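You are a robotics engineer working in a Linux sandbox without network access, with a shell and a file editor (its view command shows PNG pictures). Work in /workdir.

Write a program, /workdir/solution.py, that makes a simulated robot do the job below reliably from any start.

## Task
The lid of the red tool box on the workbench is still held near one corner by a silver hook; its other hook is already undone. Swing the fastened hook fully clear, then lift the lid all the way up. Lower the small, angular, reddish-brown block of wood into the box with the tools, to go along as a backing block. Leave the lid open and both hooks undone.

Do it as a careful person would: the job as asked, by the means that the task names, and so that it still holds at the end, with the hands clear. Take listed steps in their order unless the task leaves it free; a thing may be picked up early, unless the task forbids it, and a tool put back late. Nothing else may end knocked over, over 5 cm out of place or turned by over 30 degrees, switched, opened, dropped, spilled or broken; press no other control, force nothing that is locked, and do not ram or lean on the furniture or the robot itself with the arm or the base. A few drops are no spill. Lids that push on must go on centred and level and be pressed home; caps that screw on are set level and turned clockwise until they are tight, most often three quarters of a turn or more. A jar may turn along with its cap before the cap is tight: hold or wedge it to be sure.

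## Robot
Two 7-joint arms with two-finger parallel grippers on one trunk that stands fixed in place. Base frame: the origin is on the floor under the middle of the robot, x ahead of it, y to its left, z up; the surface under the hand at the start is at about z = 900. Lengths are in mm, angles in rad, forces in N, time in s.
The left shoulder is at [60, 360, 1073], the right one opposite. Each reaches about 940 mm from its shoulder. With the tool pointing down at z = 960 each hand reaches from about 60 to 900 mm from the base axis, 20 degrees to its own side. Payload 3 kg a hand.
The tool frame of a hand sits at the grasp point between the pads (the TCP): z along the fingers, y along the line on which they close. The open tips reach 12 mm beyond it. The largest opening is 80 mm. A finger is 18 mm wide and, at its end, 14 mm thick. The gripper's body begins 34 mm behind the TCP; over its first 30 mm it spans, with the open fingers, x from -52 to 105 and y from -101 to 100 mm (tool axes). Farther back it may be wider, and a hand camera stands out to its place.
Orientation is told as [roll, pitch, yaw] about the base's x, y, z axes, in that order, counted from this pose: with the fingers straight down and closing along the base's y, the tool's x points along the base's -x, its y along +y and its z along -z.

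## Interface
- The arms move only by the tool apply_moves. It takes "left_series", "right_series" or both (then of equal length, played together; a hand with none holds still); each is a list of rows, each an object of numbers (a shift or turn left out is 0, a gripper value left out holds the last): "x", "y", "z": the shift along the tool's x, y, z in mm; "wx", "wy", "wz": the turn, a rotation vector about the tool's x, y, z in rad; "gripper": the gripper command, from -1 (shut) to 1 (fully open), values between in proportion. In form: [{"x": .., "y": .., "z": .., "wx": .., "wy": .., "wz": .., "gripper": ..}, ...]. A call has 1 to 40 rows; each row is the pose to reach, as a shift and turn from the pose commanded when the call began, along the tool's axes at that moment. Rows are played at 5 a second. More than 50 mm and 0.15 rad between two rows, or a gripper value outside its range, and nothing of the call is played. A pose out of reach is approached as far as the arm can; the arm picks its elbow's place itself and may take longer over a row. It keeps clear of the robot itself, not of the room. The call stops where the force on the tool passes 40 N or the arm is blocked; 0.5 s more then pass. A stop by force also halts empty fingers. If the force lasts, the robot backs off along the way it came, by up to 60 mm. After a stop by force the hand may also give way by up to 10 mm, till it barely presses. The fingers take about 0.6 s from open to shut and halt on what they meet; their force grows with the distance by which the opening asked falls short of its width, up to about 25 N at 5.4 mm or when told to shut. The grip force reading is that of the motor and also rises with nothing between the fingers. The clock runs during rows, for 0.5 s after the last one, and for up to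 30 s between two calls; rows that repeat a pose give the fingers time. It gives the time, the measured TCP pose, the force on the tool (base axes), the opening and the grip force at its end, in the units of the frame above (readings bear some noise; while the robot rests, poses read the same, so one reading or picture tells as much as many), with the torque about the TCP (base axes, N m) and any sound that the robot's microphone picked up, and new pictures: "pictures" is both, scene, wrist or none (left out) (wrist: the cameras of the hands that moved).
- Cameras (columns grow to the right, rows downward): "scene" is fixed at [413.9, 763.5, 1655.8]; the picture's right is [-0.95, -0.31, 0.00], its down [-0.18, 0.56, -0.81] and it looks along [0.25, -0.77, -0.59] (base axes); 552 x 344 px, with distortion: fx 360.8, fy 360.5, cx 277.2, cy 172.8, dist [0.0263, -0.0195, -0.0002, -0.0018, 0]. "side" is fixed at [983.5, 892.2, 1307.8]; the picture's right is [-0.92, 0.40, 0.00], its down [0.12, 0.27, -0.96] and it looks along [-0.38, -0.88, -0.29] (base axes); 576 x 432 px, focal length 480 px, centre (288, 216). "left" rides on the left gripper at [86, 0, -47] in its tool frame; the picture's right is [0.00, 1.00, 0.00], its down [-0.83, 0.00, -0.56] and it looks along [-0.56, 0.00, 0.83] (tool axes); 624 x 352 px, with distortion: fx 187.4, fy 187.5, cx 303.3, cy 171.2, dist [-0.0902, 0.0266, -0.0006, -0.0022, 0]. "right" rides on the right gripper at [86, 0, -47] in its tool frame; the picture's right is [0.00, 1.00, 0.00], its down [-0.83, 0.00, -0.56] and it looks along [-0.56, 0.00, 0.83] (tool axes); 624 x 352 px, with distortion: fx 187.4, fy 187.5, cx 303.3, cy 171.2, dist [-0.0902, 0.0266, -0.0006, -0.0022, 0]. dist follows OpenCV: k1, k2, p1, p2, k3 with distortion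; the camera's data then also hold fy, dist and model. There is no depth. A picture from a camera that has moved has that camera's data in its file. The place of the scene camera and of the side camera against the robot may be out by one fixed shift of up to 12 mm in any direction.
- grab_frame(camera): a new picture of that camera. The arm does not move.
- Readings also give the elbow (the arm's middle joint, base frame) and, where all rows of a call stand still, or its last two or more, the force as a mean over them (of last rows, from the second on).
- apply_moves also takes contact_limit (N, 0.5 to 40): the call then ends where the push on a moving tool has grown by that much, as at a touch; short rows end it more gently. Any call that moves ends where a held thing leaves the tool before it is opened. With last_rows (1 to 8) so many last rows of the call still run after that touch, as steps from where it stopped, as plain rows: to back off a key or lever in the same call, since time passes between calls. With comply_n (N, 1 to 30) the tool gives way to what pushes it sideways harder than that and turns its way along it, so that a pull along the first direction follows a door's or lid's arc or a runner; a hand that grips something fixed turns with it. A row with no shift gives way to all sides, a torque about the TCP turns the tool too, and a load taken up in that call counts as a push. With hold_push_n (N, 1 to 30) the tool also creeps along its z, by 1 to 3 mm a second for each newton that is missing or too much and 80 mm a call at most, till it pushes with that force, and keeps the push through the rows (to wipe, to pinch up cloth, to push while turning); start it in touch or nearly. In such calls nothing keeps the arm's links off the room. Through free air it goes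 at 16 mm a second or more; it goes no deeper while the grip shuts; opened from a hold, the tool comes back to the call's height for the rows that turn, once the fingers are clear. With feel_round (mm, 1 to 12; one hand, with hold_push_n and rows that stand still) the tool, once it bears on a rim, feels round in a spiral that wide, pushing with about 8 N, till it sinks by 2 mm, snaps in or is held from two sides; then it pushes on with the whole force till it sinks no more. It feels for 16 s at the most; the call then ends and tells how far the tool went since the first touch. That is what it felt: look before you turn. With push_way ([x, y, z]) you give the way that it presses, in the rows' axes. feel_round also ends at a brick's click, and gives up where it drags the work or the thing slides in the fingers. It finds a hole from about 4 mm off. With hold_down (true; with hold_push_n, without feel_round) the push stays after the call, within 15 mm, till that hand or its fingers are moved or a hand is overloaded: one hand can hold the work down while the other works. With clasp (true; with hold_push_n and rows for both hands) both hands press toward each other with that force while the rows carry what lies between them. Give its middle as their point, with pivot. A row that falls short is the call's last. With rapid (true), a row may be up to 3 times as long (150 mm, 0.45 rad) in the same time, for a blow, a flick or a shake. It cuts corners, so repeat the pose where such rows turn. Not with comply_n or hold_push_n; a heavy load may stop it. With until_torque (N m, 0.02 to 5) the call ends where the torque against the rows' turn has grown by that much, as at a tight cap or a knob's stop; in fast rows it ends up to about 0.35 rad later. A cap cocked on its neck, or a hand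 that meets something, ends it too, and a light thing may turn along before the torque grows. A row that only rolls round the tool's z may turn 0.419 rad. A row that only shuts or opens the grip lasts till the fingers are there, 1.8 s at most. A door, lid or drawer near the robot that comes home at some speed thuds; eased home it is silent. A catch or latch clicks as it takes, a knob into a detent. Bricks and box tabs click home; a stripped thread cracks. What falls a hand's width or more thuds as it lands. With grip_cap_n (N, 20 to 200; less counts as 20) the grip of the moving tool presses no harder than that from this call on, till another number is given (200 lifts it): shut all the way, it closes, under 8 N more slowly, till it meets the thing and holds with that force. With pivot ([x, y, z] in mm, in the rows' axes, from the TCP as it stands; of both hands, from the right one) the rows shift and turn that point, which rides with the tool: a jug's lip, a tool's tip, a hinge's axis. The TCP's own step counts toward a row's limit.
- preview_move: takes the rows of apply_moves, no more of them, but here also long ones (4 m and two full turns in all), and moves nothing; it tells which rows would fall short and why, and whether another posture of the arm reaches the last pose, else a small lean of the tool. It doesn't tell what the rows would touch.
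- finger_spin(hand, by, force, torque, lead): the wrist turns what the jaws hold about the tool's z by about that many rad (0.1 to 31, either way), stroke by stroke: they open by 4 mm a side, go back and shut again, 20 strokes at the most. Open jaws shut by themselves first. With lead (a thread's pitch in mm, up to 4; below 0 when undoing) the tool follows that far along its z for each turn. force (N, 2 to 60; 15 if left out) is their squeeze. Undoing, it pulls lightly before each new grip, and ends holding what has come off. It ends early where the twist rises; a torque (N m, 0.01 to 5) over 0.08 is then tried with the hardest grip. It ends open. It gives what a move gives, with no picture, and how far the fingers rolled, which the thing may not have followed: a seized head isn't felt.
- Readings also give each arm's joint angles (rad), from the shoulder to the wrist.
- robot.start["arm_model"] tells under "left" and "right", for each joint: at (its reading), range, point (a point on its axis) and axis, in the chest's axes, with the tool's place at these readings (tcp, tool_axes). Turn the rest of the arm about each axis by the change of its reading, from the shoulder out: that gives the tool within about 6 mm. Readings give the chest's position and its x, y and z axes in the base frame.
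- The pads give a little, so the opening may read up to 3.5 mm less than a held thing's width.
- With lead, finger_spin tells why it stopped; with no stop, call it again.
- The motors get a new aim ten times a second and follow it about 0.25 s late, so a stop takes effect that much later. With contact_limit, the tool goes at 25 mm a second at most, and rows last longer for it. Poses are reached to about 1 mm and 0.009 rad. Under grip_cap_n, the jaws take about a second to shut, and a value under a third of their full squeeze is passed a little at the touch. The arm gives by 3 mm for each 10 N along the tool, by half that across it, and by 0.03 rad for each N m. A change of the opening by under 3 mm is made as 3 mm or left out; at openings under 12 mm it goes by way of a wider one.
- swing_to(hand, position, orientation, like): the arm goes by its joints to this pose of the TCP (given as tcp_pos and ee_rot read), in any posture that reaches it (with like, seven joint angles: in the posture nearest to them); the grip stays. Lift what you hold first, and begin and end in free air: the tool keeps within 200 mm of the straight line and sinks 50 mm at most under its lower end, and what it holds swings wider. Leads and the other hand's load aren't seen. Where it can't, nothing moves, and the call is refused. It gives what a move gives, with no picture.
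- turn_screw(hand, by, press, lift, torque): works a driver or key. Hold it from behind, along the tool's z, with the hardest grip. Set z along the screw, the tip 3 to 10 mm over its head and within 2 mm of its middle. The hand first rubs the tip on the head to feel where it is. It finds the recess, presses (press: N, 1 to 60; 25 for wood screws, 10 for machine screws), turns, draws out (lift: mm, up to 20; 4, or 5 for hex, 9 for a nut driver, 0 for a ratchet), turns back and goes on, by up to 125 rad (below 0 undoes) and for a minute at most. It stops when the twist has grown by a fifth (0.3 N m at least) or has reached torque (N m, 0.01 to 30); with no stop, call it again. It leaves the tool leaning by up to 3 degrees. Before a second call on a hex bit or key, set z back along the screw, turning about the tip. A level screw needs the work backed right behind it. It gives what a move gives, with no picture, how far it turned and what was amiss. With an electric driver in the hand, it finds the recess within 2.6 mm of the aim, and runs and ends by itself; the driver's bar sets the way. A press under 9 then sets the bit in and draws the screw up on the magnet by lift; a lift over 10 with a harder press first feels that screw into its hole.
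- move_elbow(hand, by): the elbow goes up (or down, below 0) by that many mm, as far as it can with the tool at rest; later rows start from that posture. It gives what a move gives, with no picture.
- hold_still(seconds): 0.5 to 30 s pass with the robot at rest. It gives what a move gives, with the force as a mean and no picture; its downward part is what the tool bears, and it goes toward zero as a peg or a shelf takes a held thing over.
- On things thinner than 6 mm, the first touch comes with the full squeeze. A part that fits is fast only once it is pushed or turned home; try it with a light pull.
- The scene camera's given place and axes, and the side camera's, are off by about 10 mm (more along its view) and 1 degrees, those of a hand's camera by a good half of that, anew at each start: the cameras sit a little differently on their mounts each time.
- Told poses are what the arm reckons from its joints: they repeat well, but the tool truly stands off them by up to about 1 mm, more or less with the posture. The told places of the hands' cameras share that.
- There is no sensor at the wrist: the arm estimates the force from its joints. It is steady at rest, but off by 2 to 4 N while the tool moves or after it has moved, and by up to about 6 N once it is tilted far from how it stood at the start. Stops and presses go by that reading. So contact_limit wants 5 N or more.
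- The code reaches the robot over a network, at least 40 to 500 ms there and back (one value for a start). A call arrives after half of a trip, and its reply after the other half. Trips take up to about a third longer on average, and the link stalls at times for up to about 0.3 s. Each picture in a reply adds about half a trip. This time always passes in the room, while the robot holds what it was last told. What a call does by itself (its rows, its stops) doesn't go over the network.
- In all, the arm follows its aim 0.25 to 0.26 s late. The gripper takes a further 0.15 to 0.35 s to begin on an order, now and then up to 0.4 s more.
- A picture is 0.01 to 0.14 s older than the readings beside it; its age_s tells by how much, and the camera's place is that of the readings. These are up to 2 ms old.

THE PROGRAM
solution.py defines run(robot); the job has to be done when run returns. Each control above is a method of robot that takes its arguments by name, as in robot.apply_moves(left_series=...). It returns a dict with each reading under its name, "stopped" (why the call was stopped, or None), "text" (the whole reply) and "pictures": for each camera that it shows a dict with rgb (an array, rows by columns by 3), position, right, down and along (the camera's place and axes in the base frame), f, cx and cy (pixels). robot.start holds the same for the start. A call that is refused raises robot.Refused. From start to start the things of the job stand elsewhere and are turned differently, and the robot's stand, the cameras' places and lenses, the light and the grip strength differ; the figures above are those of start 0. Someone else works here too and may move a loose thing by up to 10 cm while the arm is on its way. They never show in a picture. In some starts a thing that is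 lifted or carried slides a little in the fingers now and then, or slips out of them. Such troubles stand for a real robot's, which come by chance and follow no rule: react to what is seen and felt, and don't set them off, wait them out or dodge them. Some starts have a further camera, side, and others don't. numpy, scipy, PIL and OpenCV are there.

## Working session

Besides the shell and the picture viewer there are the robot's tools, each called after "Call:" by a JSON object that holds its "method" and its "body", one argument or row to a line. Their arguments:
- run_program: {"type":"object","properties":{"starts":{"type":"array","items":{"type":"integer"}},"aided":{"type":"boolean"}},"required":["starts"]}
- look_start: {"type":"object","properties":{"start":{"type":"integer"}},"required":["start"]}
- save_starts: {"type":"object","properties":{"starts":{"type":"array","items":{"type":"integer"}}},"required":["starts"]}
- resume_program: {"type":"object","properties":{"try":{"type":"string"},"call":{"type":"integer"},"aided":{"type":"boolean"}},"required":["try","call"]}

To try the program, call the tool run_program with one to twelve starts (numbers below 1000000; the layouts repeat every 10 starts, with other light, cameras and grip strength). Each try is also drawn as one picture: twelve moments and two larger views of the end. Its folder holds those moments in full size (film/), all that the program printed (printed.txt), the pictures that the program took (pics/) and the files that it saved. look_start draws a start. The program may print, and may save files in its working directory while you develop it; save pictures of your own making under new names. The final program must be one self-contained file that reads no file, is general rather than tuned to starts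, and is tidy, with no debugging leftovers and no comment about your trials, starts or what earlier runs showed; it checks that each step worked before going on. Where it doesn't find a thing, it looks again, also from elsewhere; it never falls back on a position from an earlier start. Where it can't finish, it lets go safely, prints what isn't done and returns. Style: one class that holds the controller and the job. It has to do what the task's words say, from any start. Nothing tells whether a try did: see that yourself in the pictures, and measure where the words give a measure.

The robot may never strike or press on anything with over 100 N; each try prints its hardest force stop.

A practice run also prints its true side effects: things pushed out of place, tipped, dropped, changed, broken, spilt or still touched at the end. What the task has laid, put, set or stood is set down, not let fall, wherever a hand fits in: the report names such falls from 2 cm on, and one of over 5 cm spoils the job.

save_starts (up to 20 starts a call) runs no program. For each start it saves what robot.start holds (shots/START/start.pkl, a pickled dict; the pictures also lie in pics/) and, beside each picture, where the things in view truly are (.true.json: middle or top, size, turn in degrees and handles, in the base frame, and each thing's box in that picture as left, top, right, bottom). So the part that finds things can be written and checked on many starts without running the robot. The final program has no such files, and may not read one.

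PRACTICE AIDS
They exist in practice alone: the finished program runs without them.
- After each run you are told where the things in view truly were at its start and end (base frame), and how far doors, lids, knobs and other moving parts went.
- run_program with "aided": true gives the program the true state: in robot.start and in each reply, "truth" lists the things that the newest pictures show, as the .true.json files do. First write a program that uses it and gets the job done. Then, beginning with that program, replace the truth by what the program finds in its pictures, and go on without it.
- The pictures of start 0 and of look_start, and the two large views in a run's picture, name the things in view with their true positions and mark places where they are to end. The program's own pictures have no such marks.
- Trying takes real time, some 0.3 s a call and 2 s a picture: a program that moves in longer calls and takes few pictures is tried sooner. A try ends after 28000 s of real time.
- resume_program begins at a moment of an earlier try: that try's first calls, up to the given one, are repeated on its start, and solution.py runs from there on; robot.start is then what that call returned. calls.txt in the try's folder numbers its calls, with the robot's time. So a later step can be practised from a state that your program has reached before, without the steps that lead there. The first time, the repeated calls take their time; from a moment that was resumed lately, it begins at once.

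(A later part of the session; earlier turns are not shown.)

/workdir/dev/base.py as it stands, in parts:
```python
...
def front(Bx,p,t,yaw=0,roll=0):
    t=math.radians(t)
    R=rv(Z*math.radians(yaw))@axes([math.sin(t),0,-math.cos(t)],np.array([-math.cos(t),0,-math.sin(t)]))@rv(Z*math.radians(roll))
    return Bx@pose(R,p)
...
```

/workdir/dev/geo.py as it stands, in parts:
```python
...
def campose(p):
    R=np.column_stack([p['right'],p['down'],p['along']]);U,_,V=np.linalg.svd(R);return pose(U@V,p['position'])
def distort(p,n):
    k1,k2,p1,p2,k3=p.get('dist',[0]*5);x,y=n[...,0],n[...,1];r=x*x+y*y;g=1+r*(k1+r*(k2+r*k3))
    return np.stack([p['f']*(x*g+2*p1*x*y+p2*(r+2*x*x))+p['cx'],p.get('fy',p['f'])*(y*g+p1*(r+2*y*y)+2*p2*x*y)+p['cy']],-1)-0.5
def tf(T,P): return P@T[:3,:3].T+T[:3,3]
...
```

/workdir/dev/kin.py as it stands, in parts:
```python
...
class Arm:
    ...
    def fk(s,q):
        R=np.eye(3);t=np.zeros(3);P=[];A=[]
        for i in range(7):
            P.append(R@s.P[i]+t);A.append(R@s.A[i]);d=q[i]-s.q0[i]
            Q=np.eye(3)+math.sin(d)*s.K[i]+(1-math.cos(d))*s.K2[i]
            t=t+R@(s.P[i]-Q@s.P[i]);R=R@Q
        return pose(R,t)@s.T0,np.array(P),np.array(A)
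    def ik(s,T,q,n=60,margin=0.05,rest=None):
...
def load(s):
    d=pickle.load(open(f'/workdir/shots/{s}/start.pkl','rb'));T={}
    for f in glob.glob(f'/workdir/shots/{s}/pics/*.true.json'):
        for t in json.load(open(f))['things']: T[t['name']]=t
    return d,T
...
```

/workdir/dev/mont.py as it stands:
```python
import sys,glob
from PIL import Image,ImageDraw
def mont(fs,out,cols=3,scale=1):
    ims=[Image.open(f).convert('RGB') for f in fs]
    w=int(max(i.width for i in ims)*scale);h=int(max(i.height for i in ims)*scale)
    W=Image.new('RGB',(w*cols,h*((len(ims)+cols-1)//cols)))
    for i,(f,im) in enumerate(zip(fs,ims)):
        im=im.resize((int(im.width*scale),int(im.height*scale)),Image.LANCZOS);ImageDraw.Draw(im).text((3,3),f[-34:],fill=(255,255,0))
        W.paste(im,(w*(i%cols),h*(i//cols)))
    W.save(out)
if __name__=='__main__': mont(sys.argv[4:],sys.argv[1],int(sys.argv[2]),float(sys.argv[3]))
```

View /tmp/m1.png

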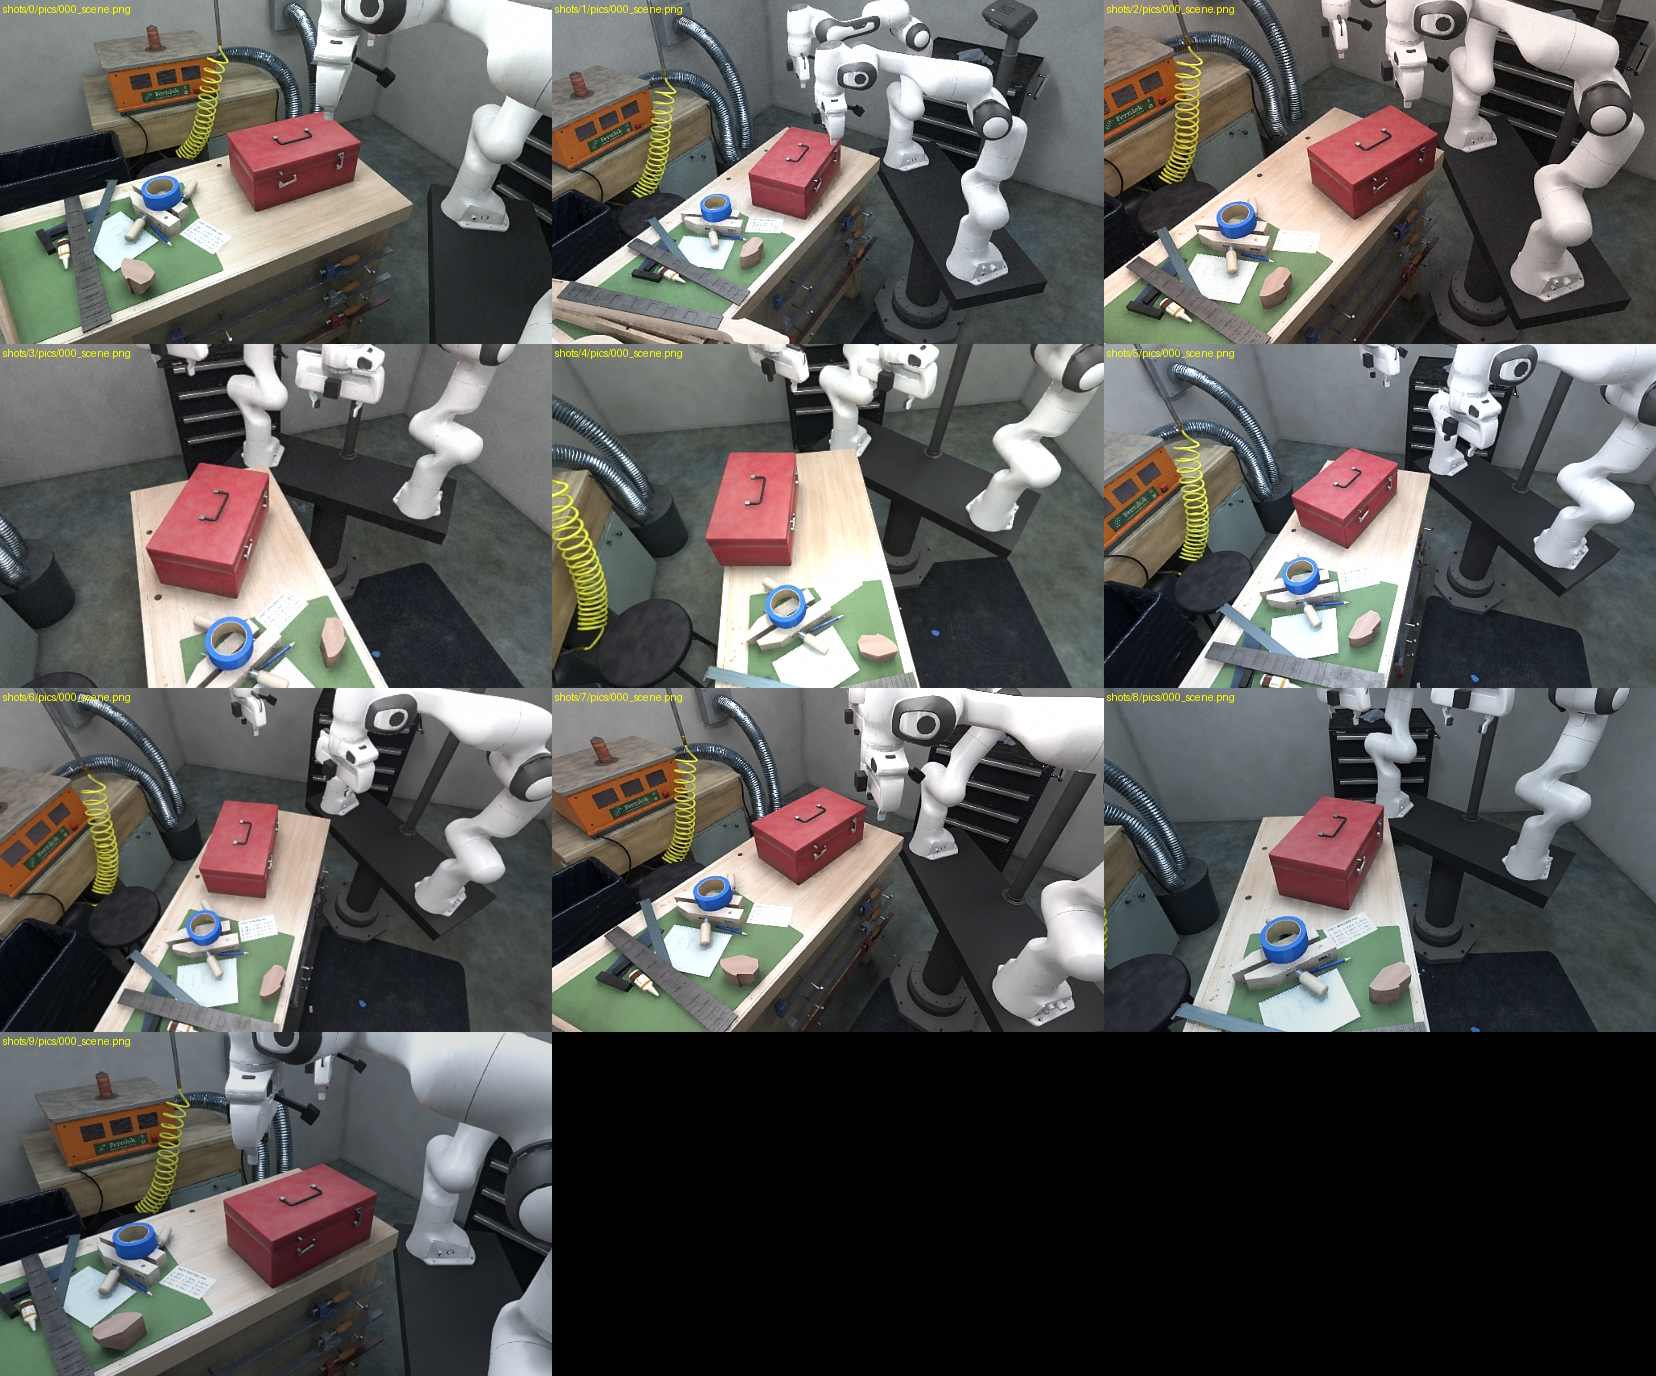

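View /tmp/m2.png

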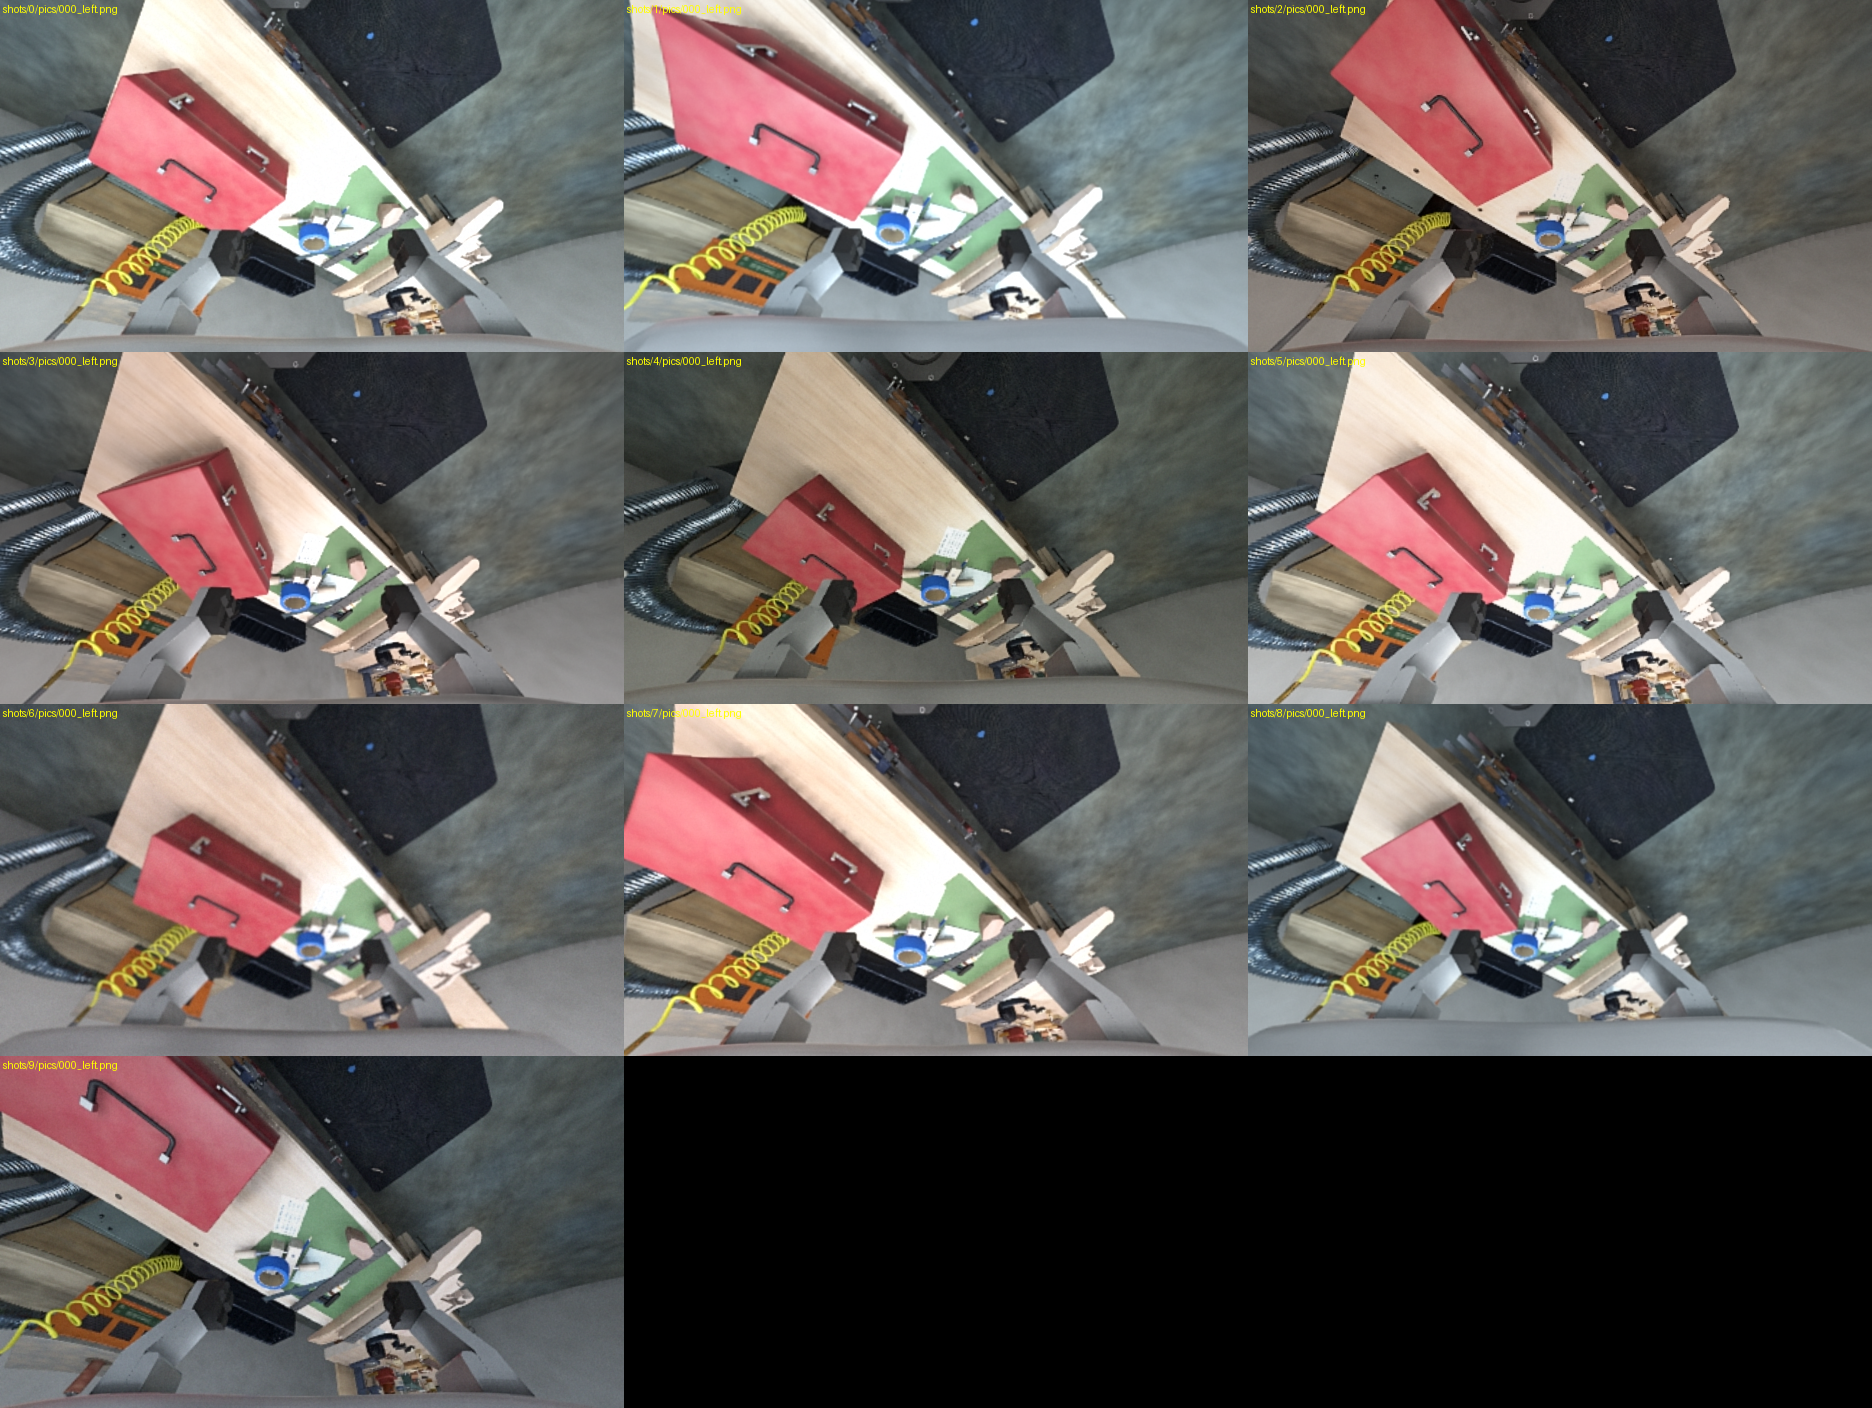

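View /tmp/m3.png

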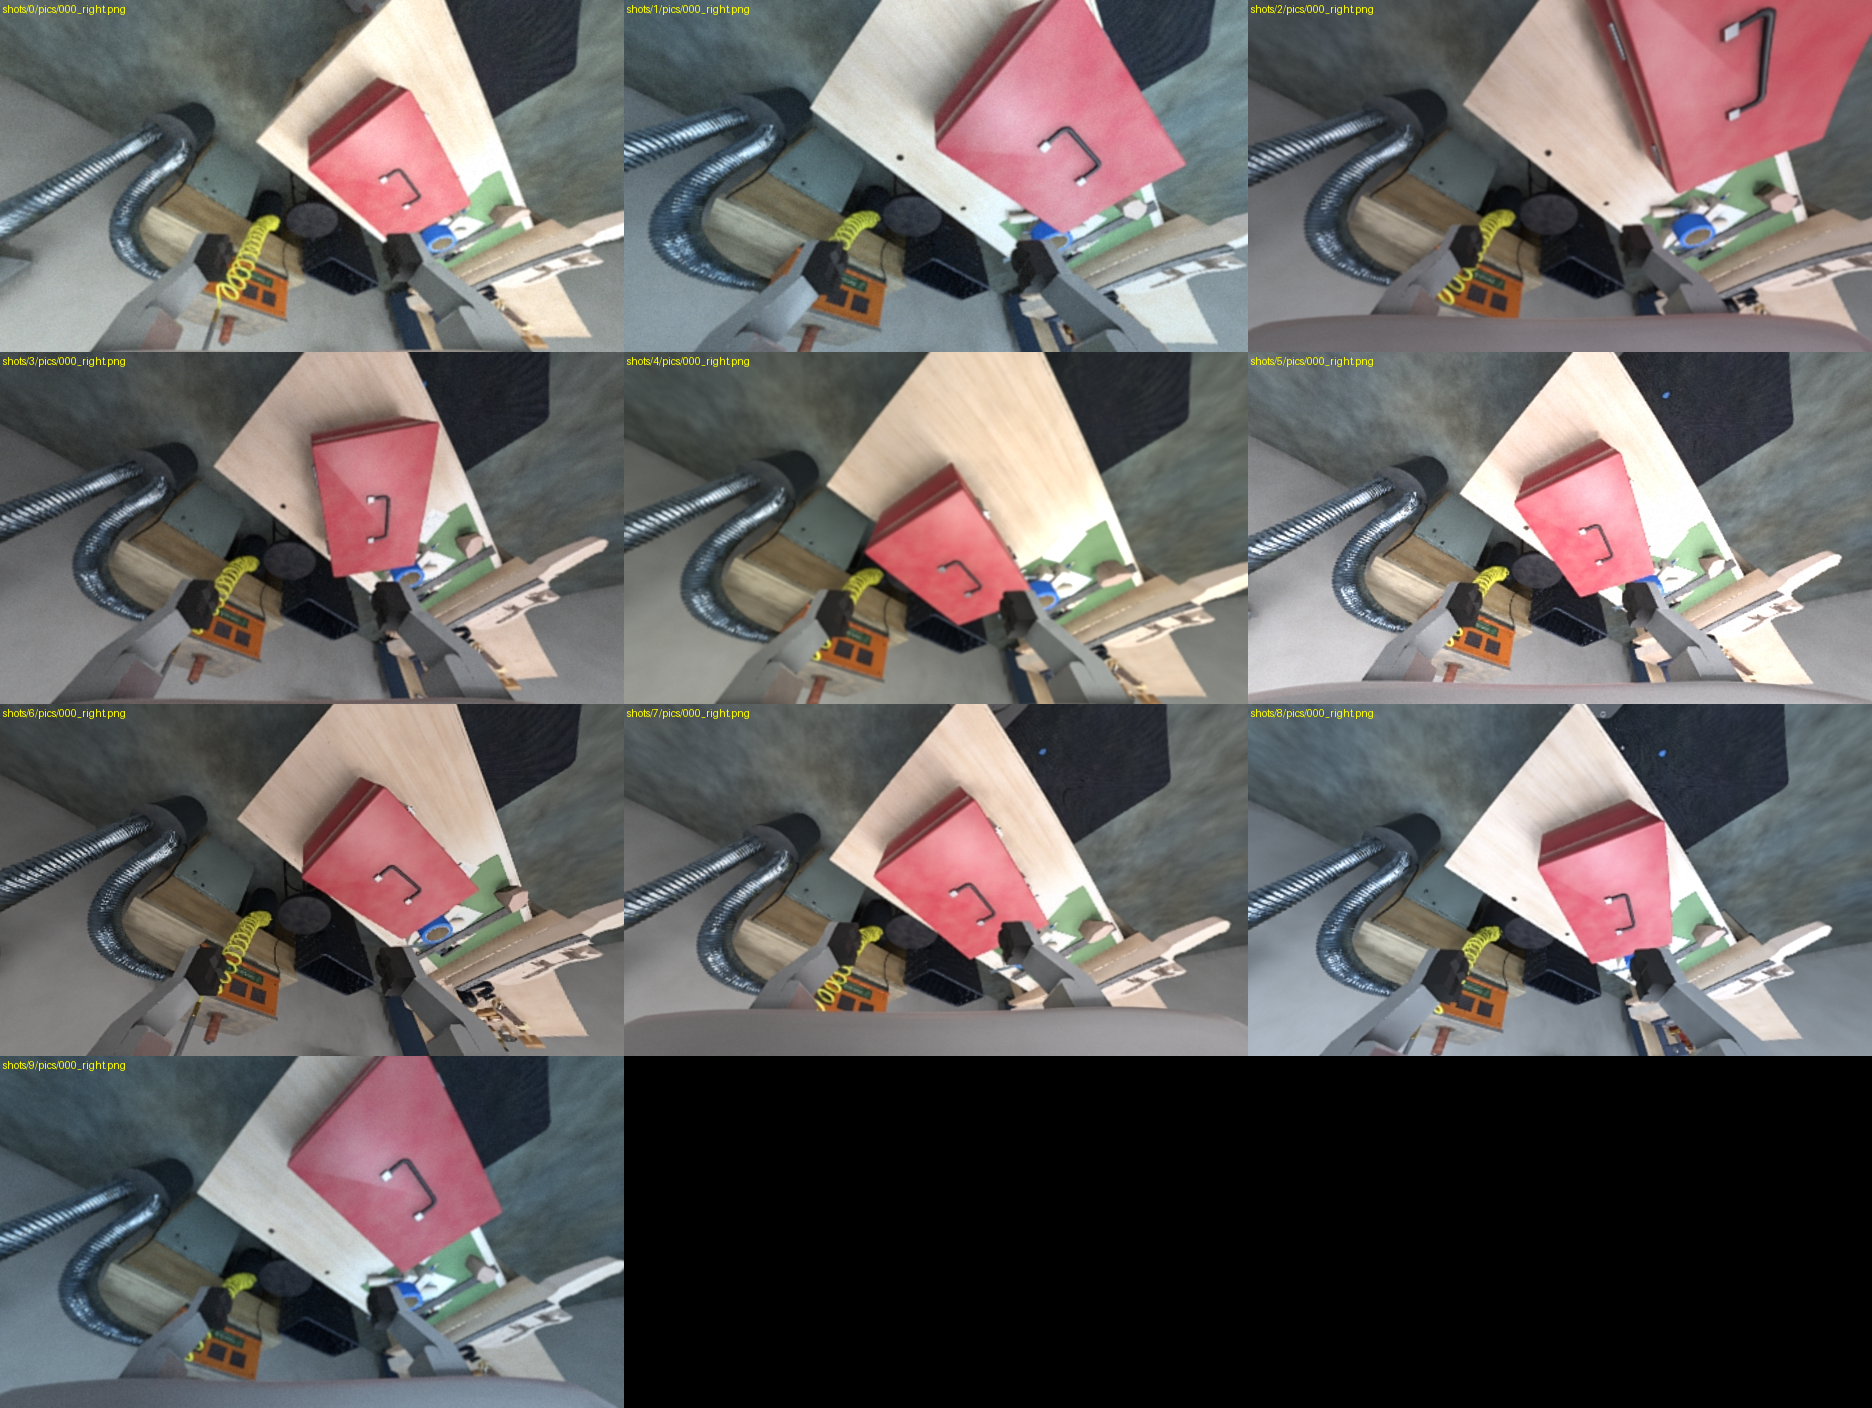

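```bash
cd /workdir/dev; cat > col.py <<'E'
from geo import *
TOP=np.array([(-47.5,23.2),(5,28.8),(44.3,10.8),(47,-11),(33.4,-27.8),(-3.5,-21.5),(-5.8,-25.5),(-20,-17.5),(-30,-9.5),(-38,-1),(-44,8.5),(-46.5,16)])
def px(p,P):
    c=tf(np.linalg.inv(campose(p)),np.array(P,float));return distort(p,c[...,:2]/c[...,2:])
ims=[]
for s in range(20):
    d,T=load(s);b=T['mahogany offcut'];c=np.array(b['centre'])
    row=[]
    for cam in('scene','left'):
        p=d['pictures'][cam];q=px(p,c);x,y=np.round(q).astype(int)
        im=cv2.copyMakeBorder(p['rgb'],60,60,60,60,0)[y:y+120,x:x+120];ims.append(cv2.resize(im,None,fx=2,fy=2,interpolation=cv2.INTER_CUBIC))
cv2.imwrite('/tmp/m.png',np.vstack([np.hstack(ims[i:i+8]) for i in range(0,40,8)])[...,::-1])
d,T=load(0)
for k,v in T.items(): print(k,{a:b for a,b in v.items() if a not in('name','box','picture')})
print(d['arm_model']['left']);print(d.keys());print({k:v for k,v in d['pictures']['left'].items() if k!='rgb'})
E
python3 col.py
```

```text
right tool box hook {'centre': [501.0, -145.0, 1007.0], 'handles': [[498.0, -148.0, 1024.0]], 'moves': 'turns', 'axis': [0.69, -0.73, 0.0], 'pivot': [505.0, -142.0, 990.0], 'now': 0.0, 'shut_open': [0.0, 80.0]}
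red tool box lid {'centre': [659.0, -159.0, 1049.0], 'moves': 'turns', 'axis': [0.73, 0.69, 0.0], 'pivot': [738.0, -243.0, 1015.0], 'now': -0.0, 'shut_open': [0.0, 105.0]}
mahogany offcut {'centre': [882.0, 373.0, 933.0], 'size': [95.0, 57.0, 61.0], 'yaw': -180.0, 'tilt': 0, 'foot_top_z': [902.0, 963.0]}
red tool box {'centre': [659.0, -160.0, 957.0], 'size': [226.0, 360.0, 115.0], 'yaw': -47.0, 'tilt': 0, 'foot_top_z': [900.0, 1015.0]}
left tool box hook {'centre': [637.0, -17.0, 988.0], 'handles': [[624.0, -29.0, 987.0]], 'moves': 'turns', 'axis': [0.69, -0.73, 0.0], 'pivot': [650.0, -5.0, 990.0], 'now': 80.0, 'shut_open': [0.0, 80.0]}
{'at': [0.44576, -0.06074, 0.08744, 1.50081, 0.00559, 1.70152, 0.53407], 'range': [[-2.86234, 2.86234], [-1.72788, 1.72788], [-2.86234, 2.86234], [0.10472, 3.03687], [-2.86234, 2.86234], [-0.57596, 3.12414], [-3.64774, 2.07694]], 'point': [[60.0, 360.0, 0.0], [60.0, 360.0, 0.0], [42.7, 368.3, 315.4], [113.6, 326.4, 320.4], [431.9, 137.7, 452.1], [431.9, 137.7, 452.1], [507.6, 92.9, 345.1]], 'axis': [[0.0, 0.0, -1.0], [0.4312, 0.9023, 0.0], [0.0547, -0.0262, -0.9982], [0.5083, 0.8612, 0.0053], [-0.8535, 0.5046, -0.13], [0.5089, 0.8608, -0.0003], [0.0004, 0.0001, 1.0]], 'slides': [False, False, False, False, False, False, False], 'tcp': [507.6, 92.9, 245.1], 'tool_axes': [[-1.0, -0.0001, 0.0004], [-0.0001, 1.0, -0.0001], [-0.0004, -0.0001, -1.0]]}
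dict_keys(['stopped', 'text', 'clock', 'left_tcp_pos', 'left_ee_rot', 'left_ft_force', 'left_wrist_torque', 'left_opening', 'left_gripper_force', 'left_joint angles', 'left_elbow', 'right_tcp_pos', 'right_ee_rot', 'right_ft_force', 'right_wrist_torque', 'right_opening', 'right_gripper_force', 'right_joint angles', 'right_elbow', 'chest position', 'chest axes', 'pictures', 'arm_model'])
{'position': array([ 422. ,   91.7, 1366. ]), 'right': array([-0.,  1.,  0.]), 'down': array([0.83, 0.  , 0.56]), 'along': array([ 0.56,  0.  , -0.83]), 'f': 187.4, 'cx': 303.3, 'cy': 171.2, 'fy': 187.5, 'dist': array([-0.09,  0.03, -0.  , -0.  ,  0.  ]), 'model': 'radial', 'age_s': 0.085}
```

View /tmp/m.png

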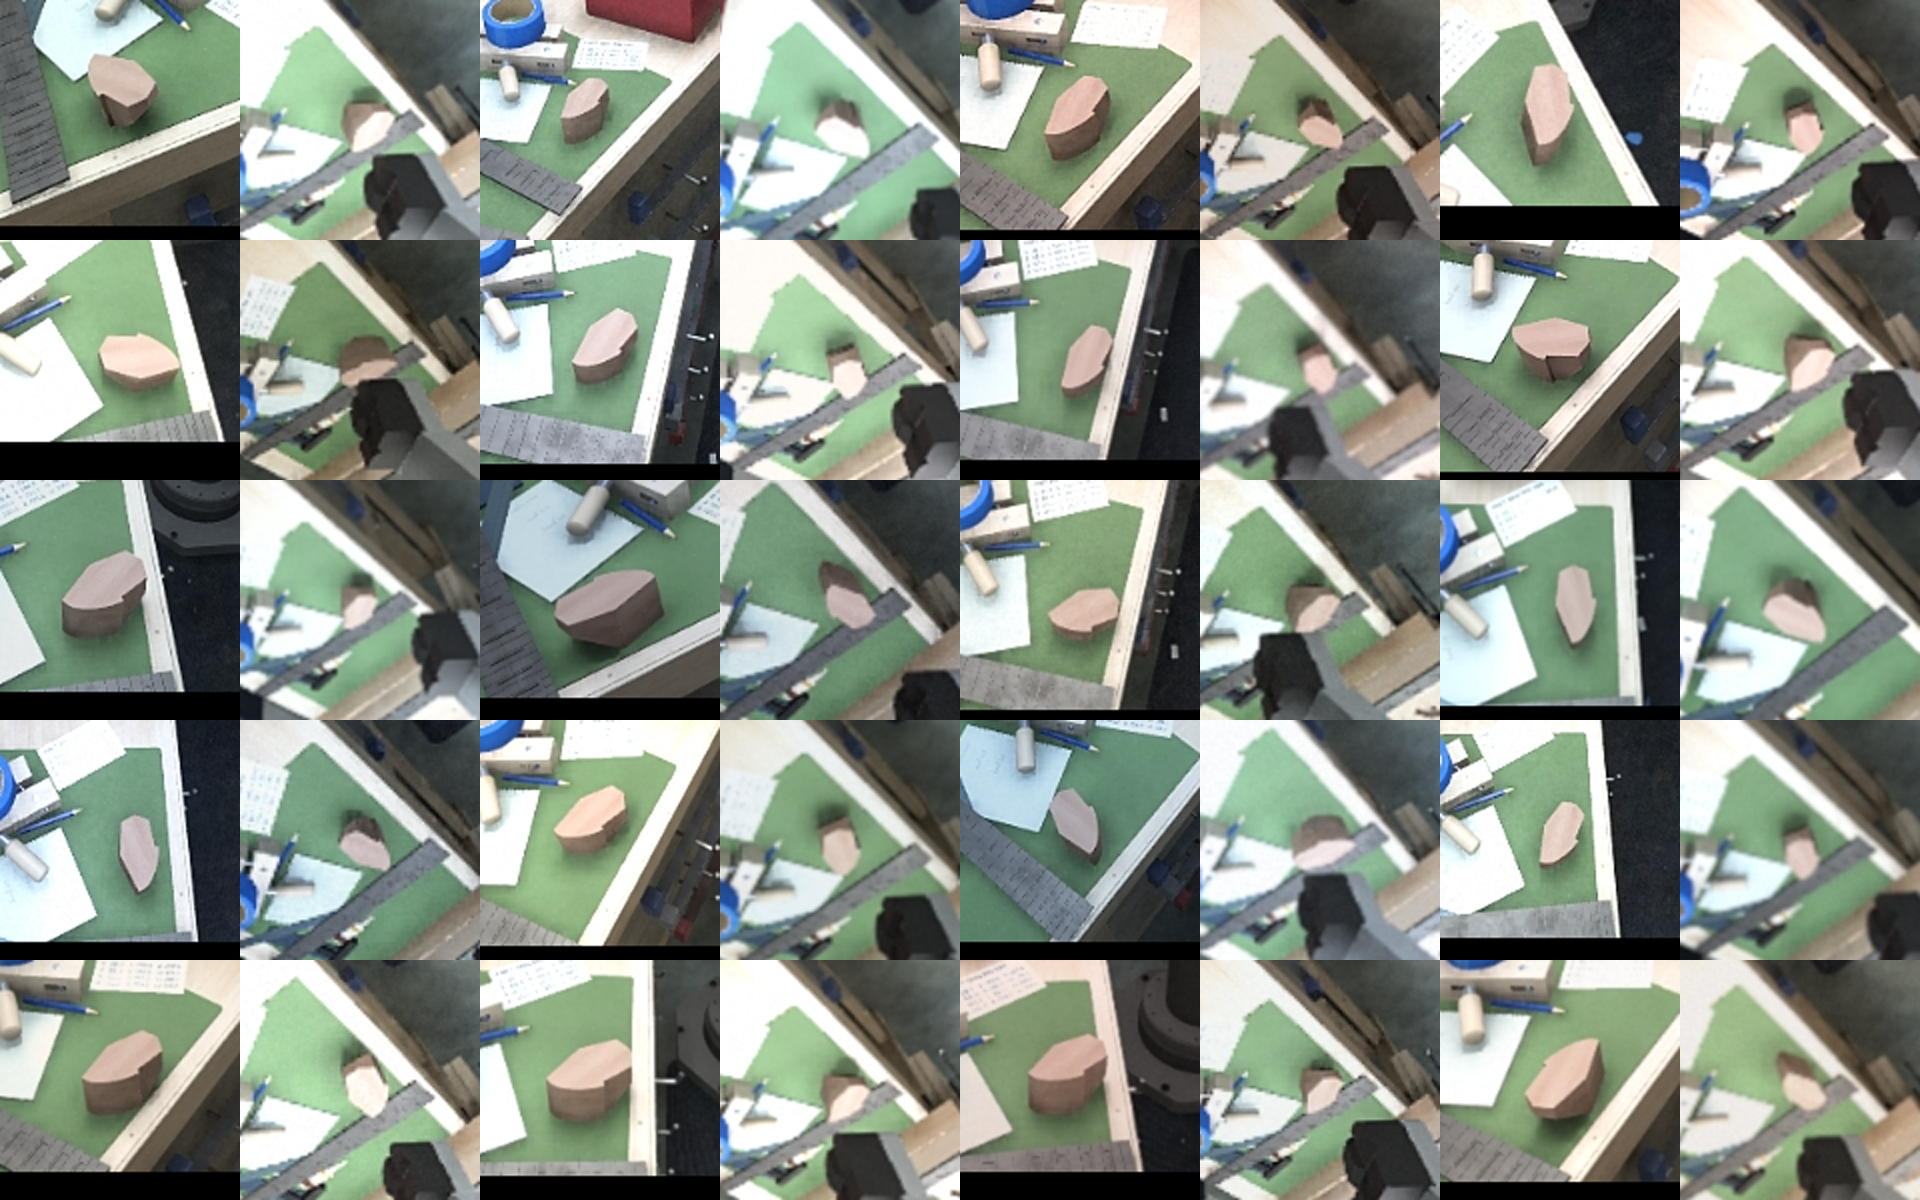

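```bash
cd /workdir; python3 dev/mont.py /tmp/m.png 3 1 runs/006_start1/pics/04[2-6]_right.png runs/006_start1/pics/046_scene.png runs/006_start1/pics/0{25,27,28,30,03,04}_*.png; cd dev; cat > t2.py <<'E'
from kin import *
d,T=load(0);a=Arm(d,'left')
for z in (940,1000,1080):
  for t in (0,10,20,30):
    for r in range(700,950,3):
        G=front(np.eye(4),[60+r,360,z],t,0);q,ok=a.ik(G,a.q0*[0,1,0,1,0,1,0])
        if not ok:break
        last=q;F,P,A=a.fk(q);dist=np.linalg.norm(P[5]-P[0])
    print(z,t,r-3,last.round(2),round(dist))
print(pickle.load(open('geo.pkl','rb')).round(2))
E
python3 t2.py; cat ../runs/006_start1/calls.txt | tail -30
```

```text
940 0 802 [ 0.    1.14 -0.    0.6  -0.    1.4   0.  ] 718
940 10 838 [ 0.    1.16 -0.    0.61 -0.    1.2   0.  ] 717
940 20 871 [ 0.    1.2  -0.    0.59 -0.    1.    0.  ] 718
940 30 898 [ 0.    1.25 -0.    0.58 -0.    0.79  0.  ] 718
1000 0 793 [ 0.    1.05 -0.    0.61 -0.    1.48  0.  ] 717
1000 10 832 [ 0.    1.1  -0.    0.56 -0.    1.3   0.  ] 719
1000 20 865 [ 0.    1.11 -0.    0.62 -0.    1.07  0.  ] 717
1000 30 895 [ 0.    1.16 -0.    0.6  -0.    0.86  0.  ] 718
1080 0 775 [ 0.    0.99 -0.    0.51 -0.    1.64  0.  ] 719
1080 10 814 [ 0.    0.98 -0.    0.58 -0.    1.41  0.  ] 718
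1080 20 850 [ 0.    0.99 -0.    0.62 -0.    1.18  0.  ] 717
1080 30 883 [ 0.    1.03 -0.    0.62 -0.    0.97  0.  ] 717
[-7.5700e+00  1.8700e+00 -2.3000e+00  1.0000e-02 -1.6000e-01  1.3000e-01
 -3.6800e+00  2.8900e+00  2.3900e+00 -1.8000e-01 -2.7000e-01  1.2000e-01
  8.1000e-01 -1.1300e+00  4.3000e-01  9.0000e-02  1.1401e+02  1.7923e+02
  1.1395e+02  1.8170e+02  1.5640e+02  5.3000e+00  5.9300e+00  7.4500e+00
 -1.2336e+02 -1.2210e+02 -1.1822e+02 -1.3060e+01 -5.9000e+00 -6.0800e+00
  5.0850e+01  4.5280e+01  9.2000e+00  1.2984e+02  3.2400e+00 -1.2610e+02
  1.0012e+02 -6.3000e-01]
7 12.6 s apply_moves
8 14.1 s apply_moves
9 15.7 s apply_moves
10 20.1 s apply_moves
11 22.4 s apply_moves
12 24.4 s apply_moves
13 25.8 s apply_moves
14 29.8 s apply_moves
15 31.9 s apply_moves
16 33.9 s apply_moves
17 35.6 s apply_moves
18 40.0 s apply_moves
19 41.3 s apply_moves
20 42.5 s apply_moves
21 43.9 s apply_moves
22 45.3 s apply_moves
23 47.0 s apply_moves
24 48.8 s apply_moves
25 50.5 s apply_moves
26 52.3 s apply_moves
27 54.0 s apply_moves
28 55.8 s apply_moves
29 57.8 s apply_moves
30 59.8 s apply_moves
31 61.4 s apply_moves
32 63.7 s apply_moves
33 65.7 s apply_moves
34 67.1 s apply_moves
35 70.8 s apply_moves
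36 72.2 s apply_moves
```

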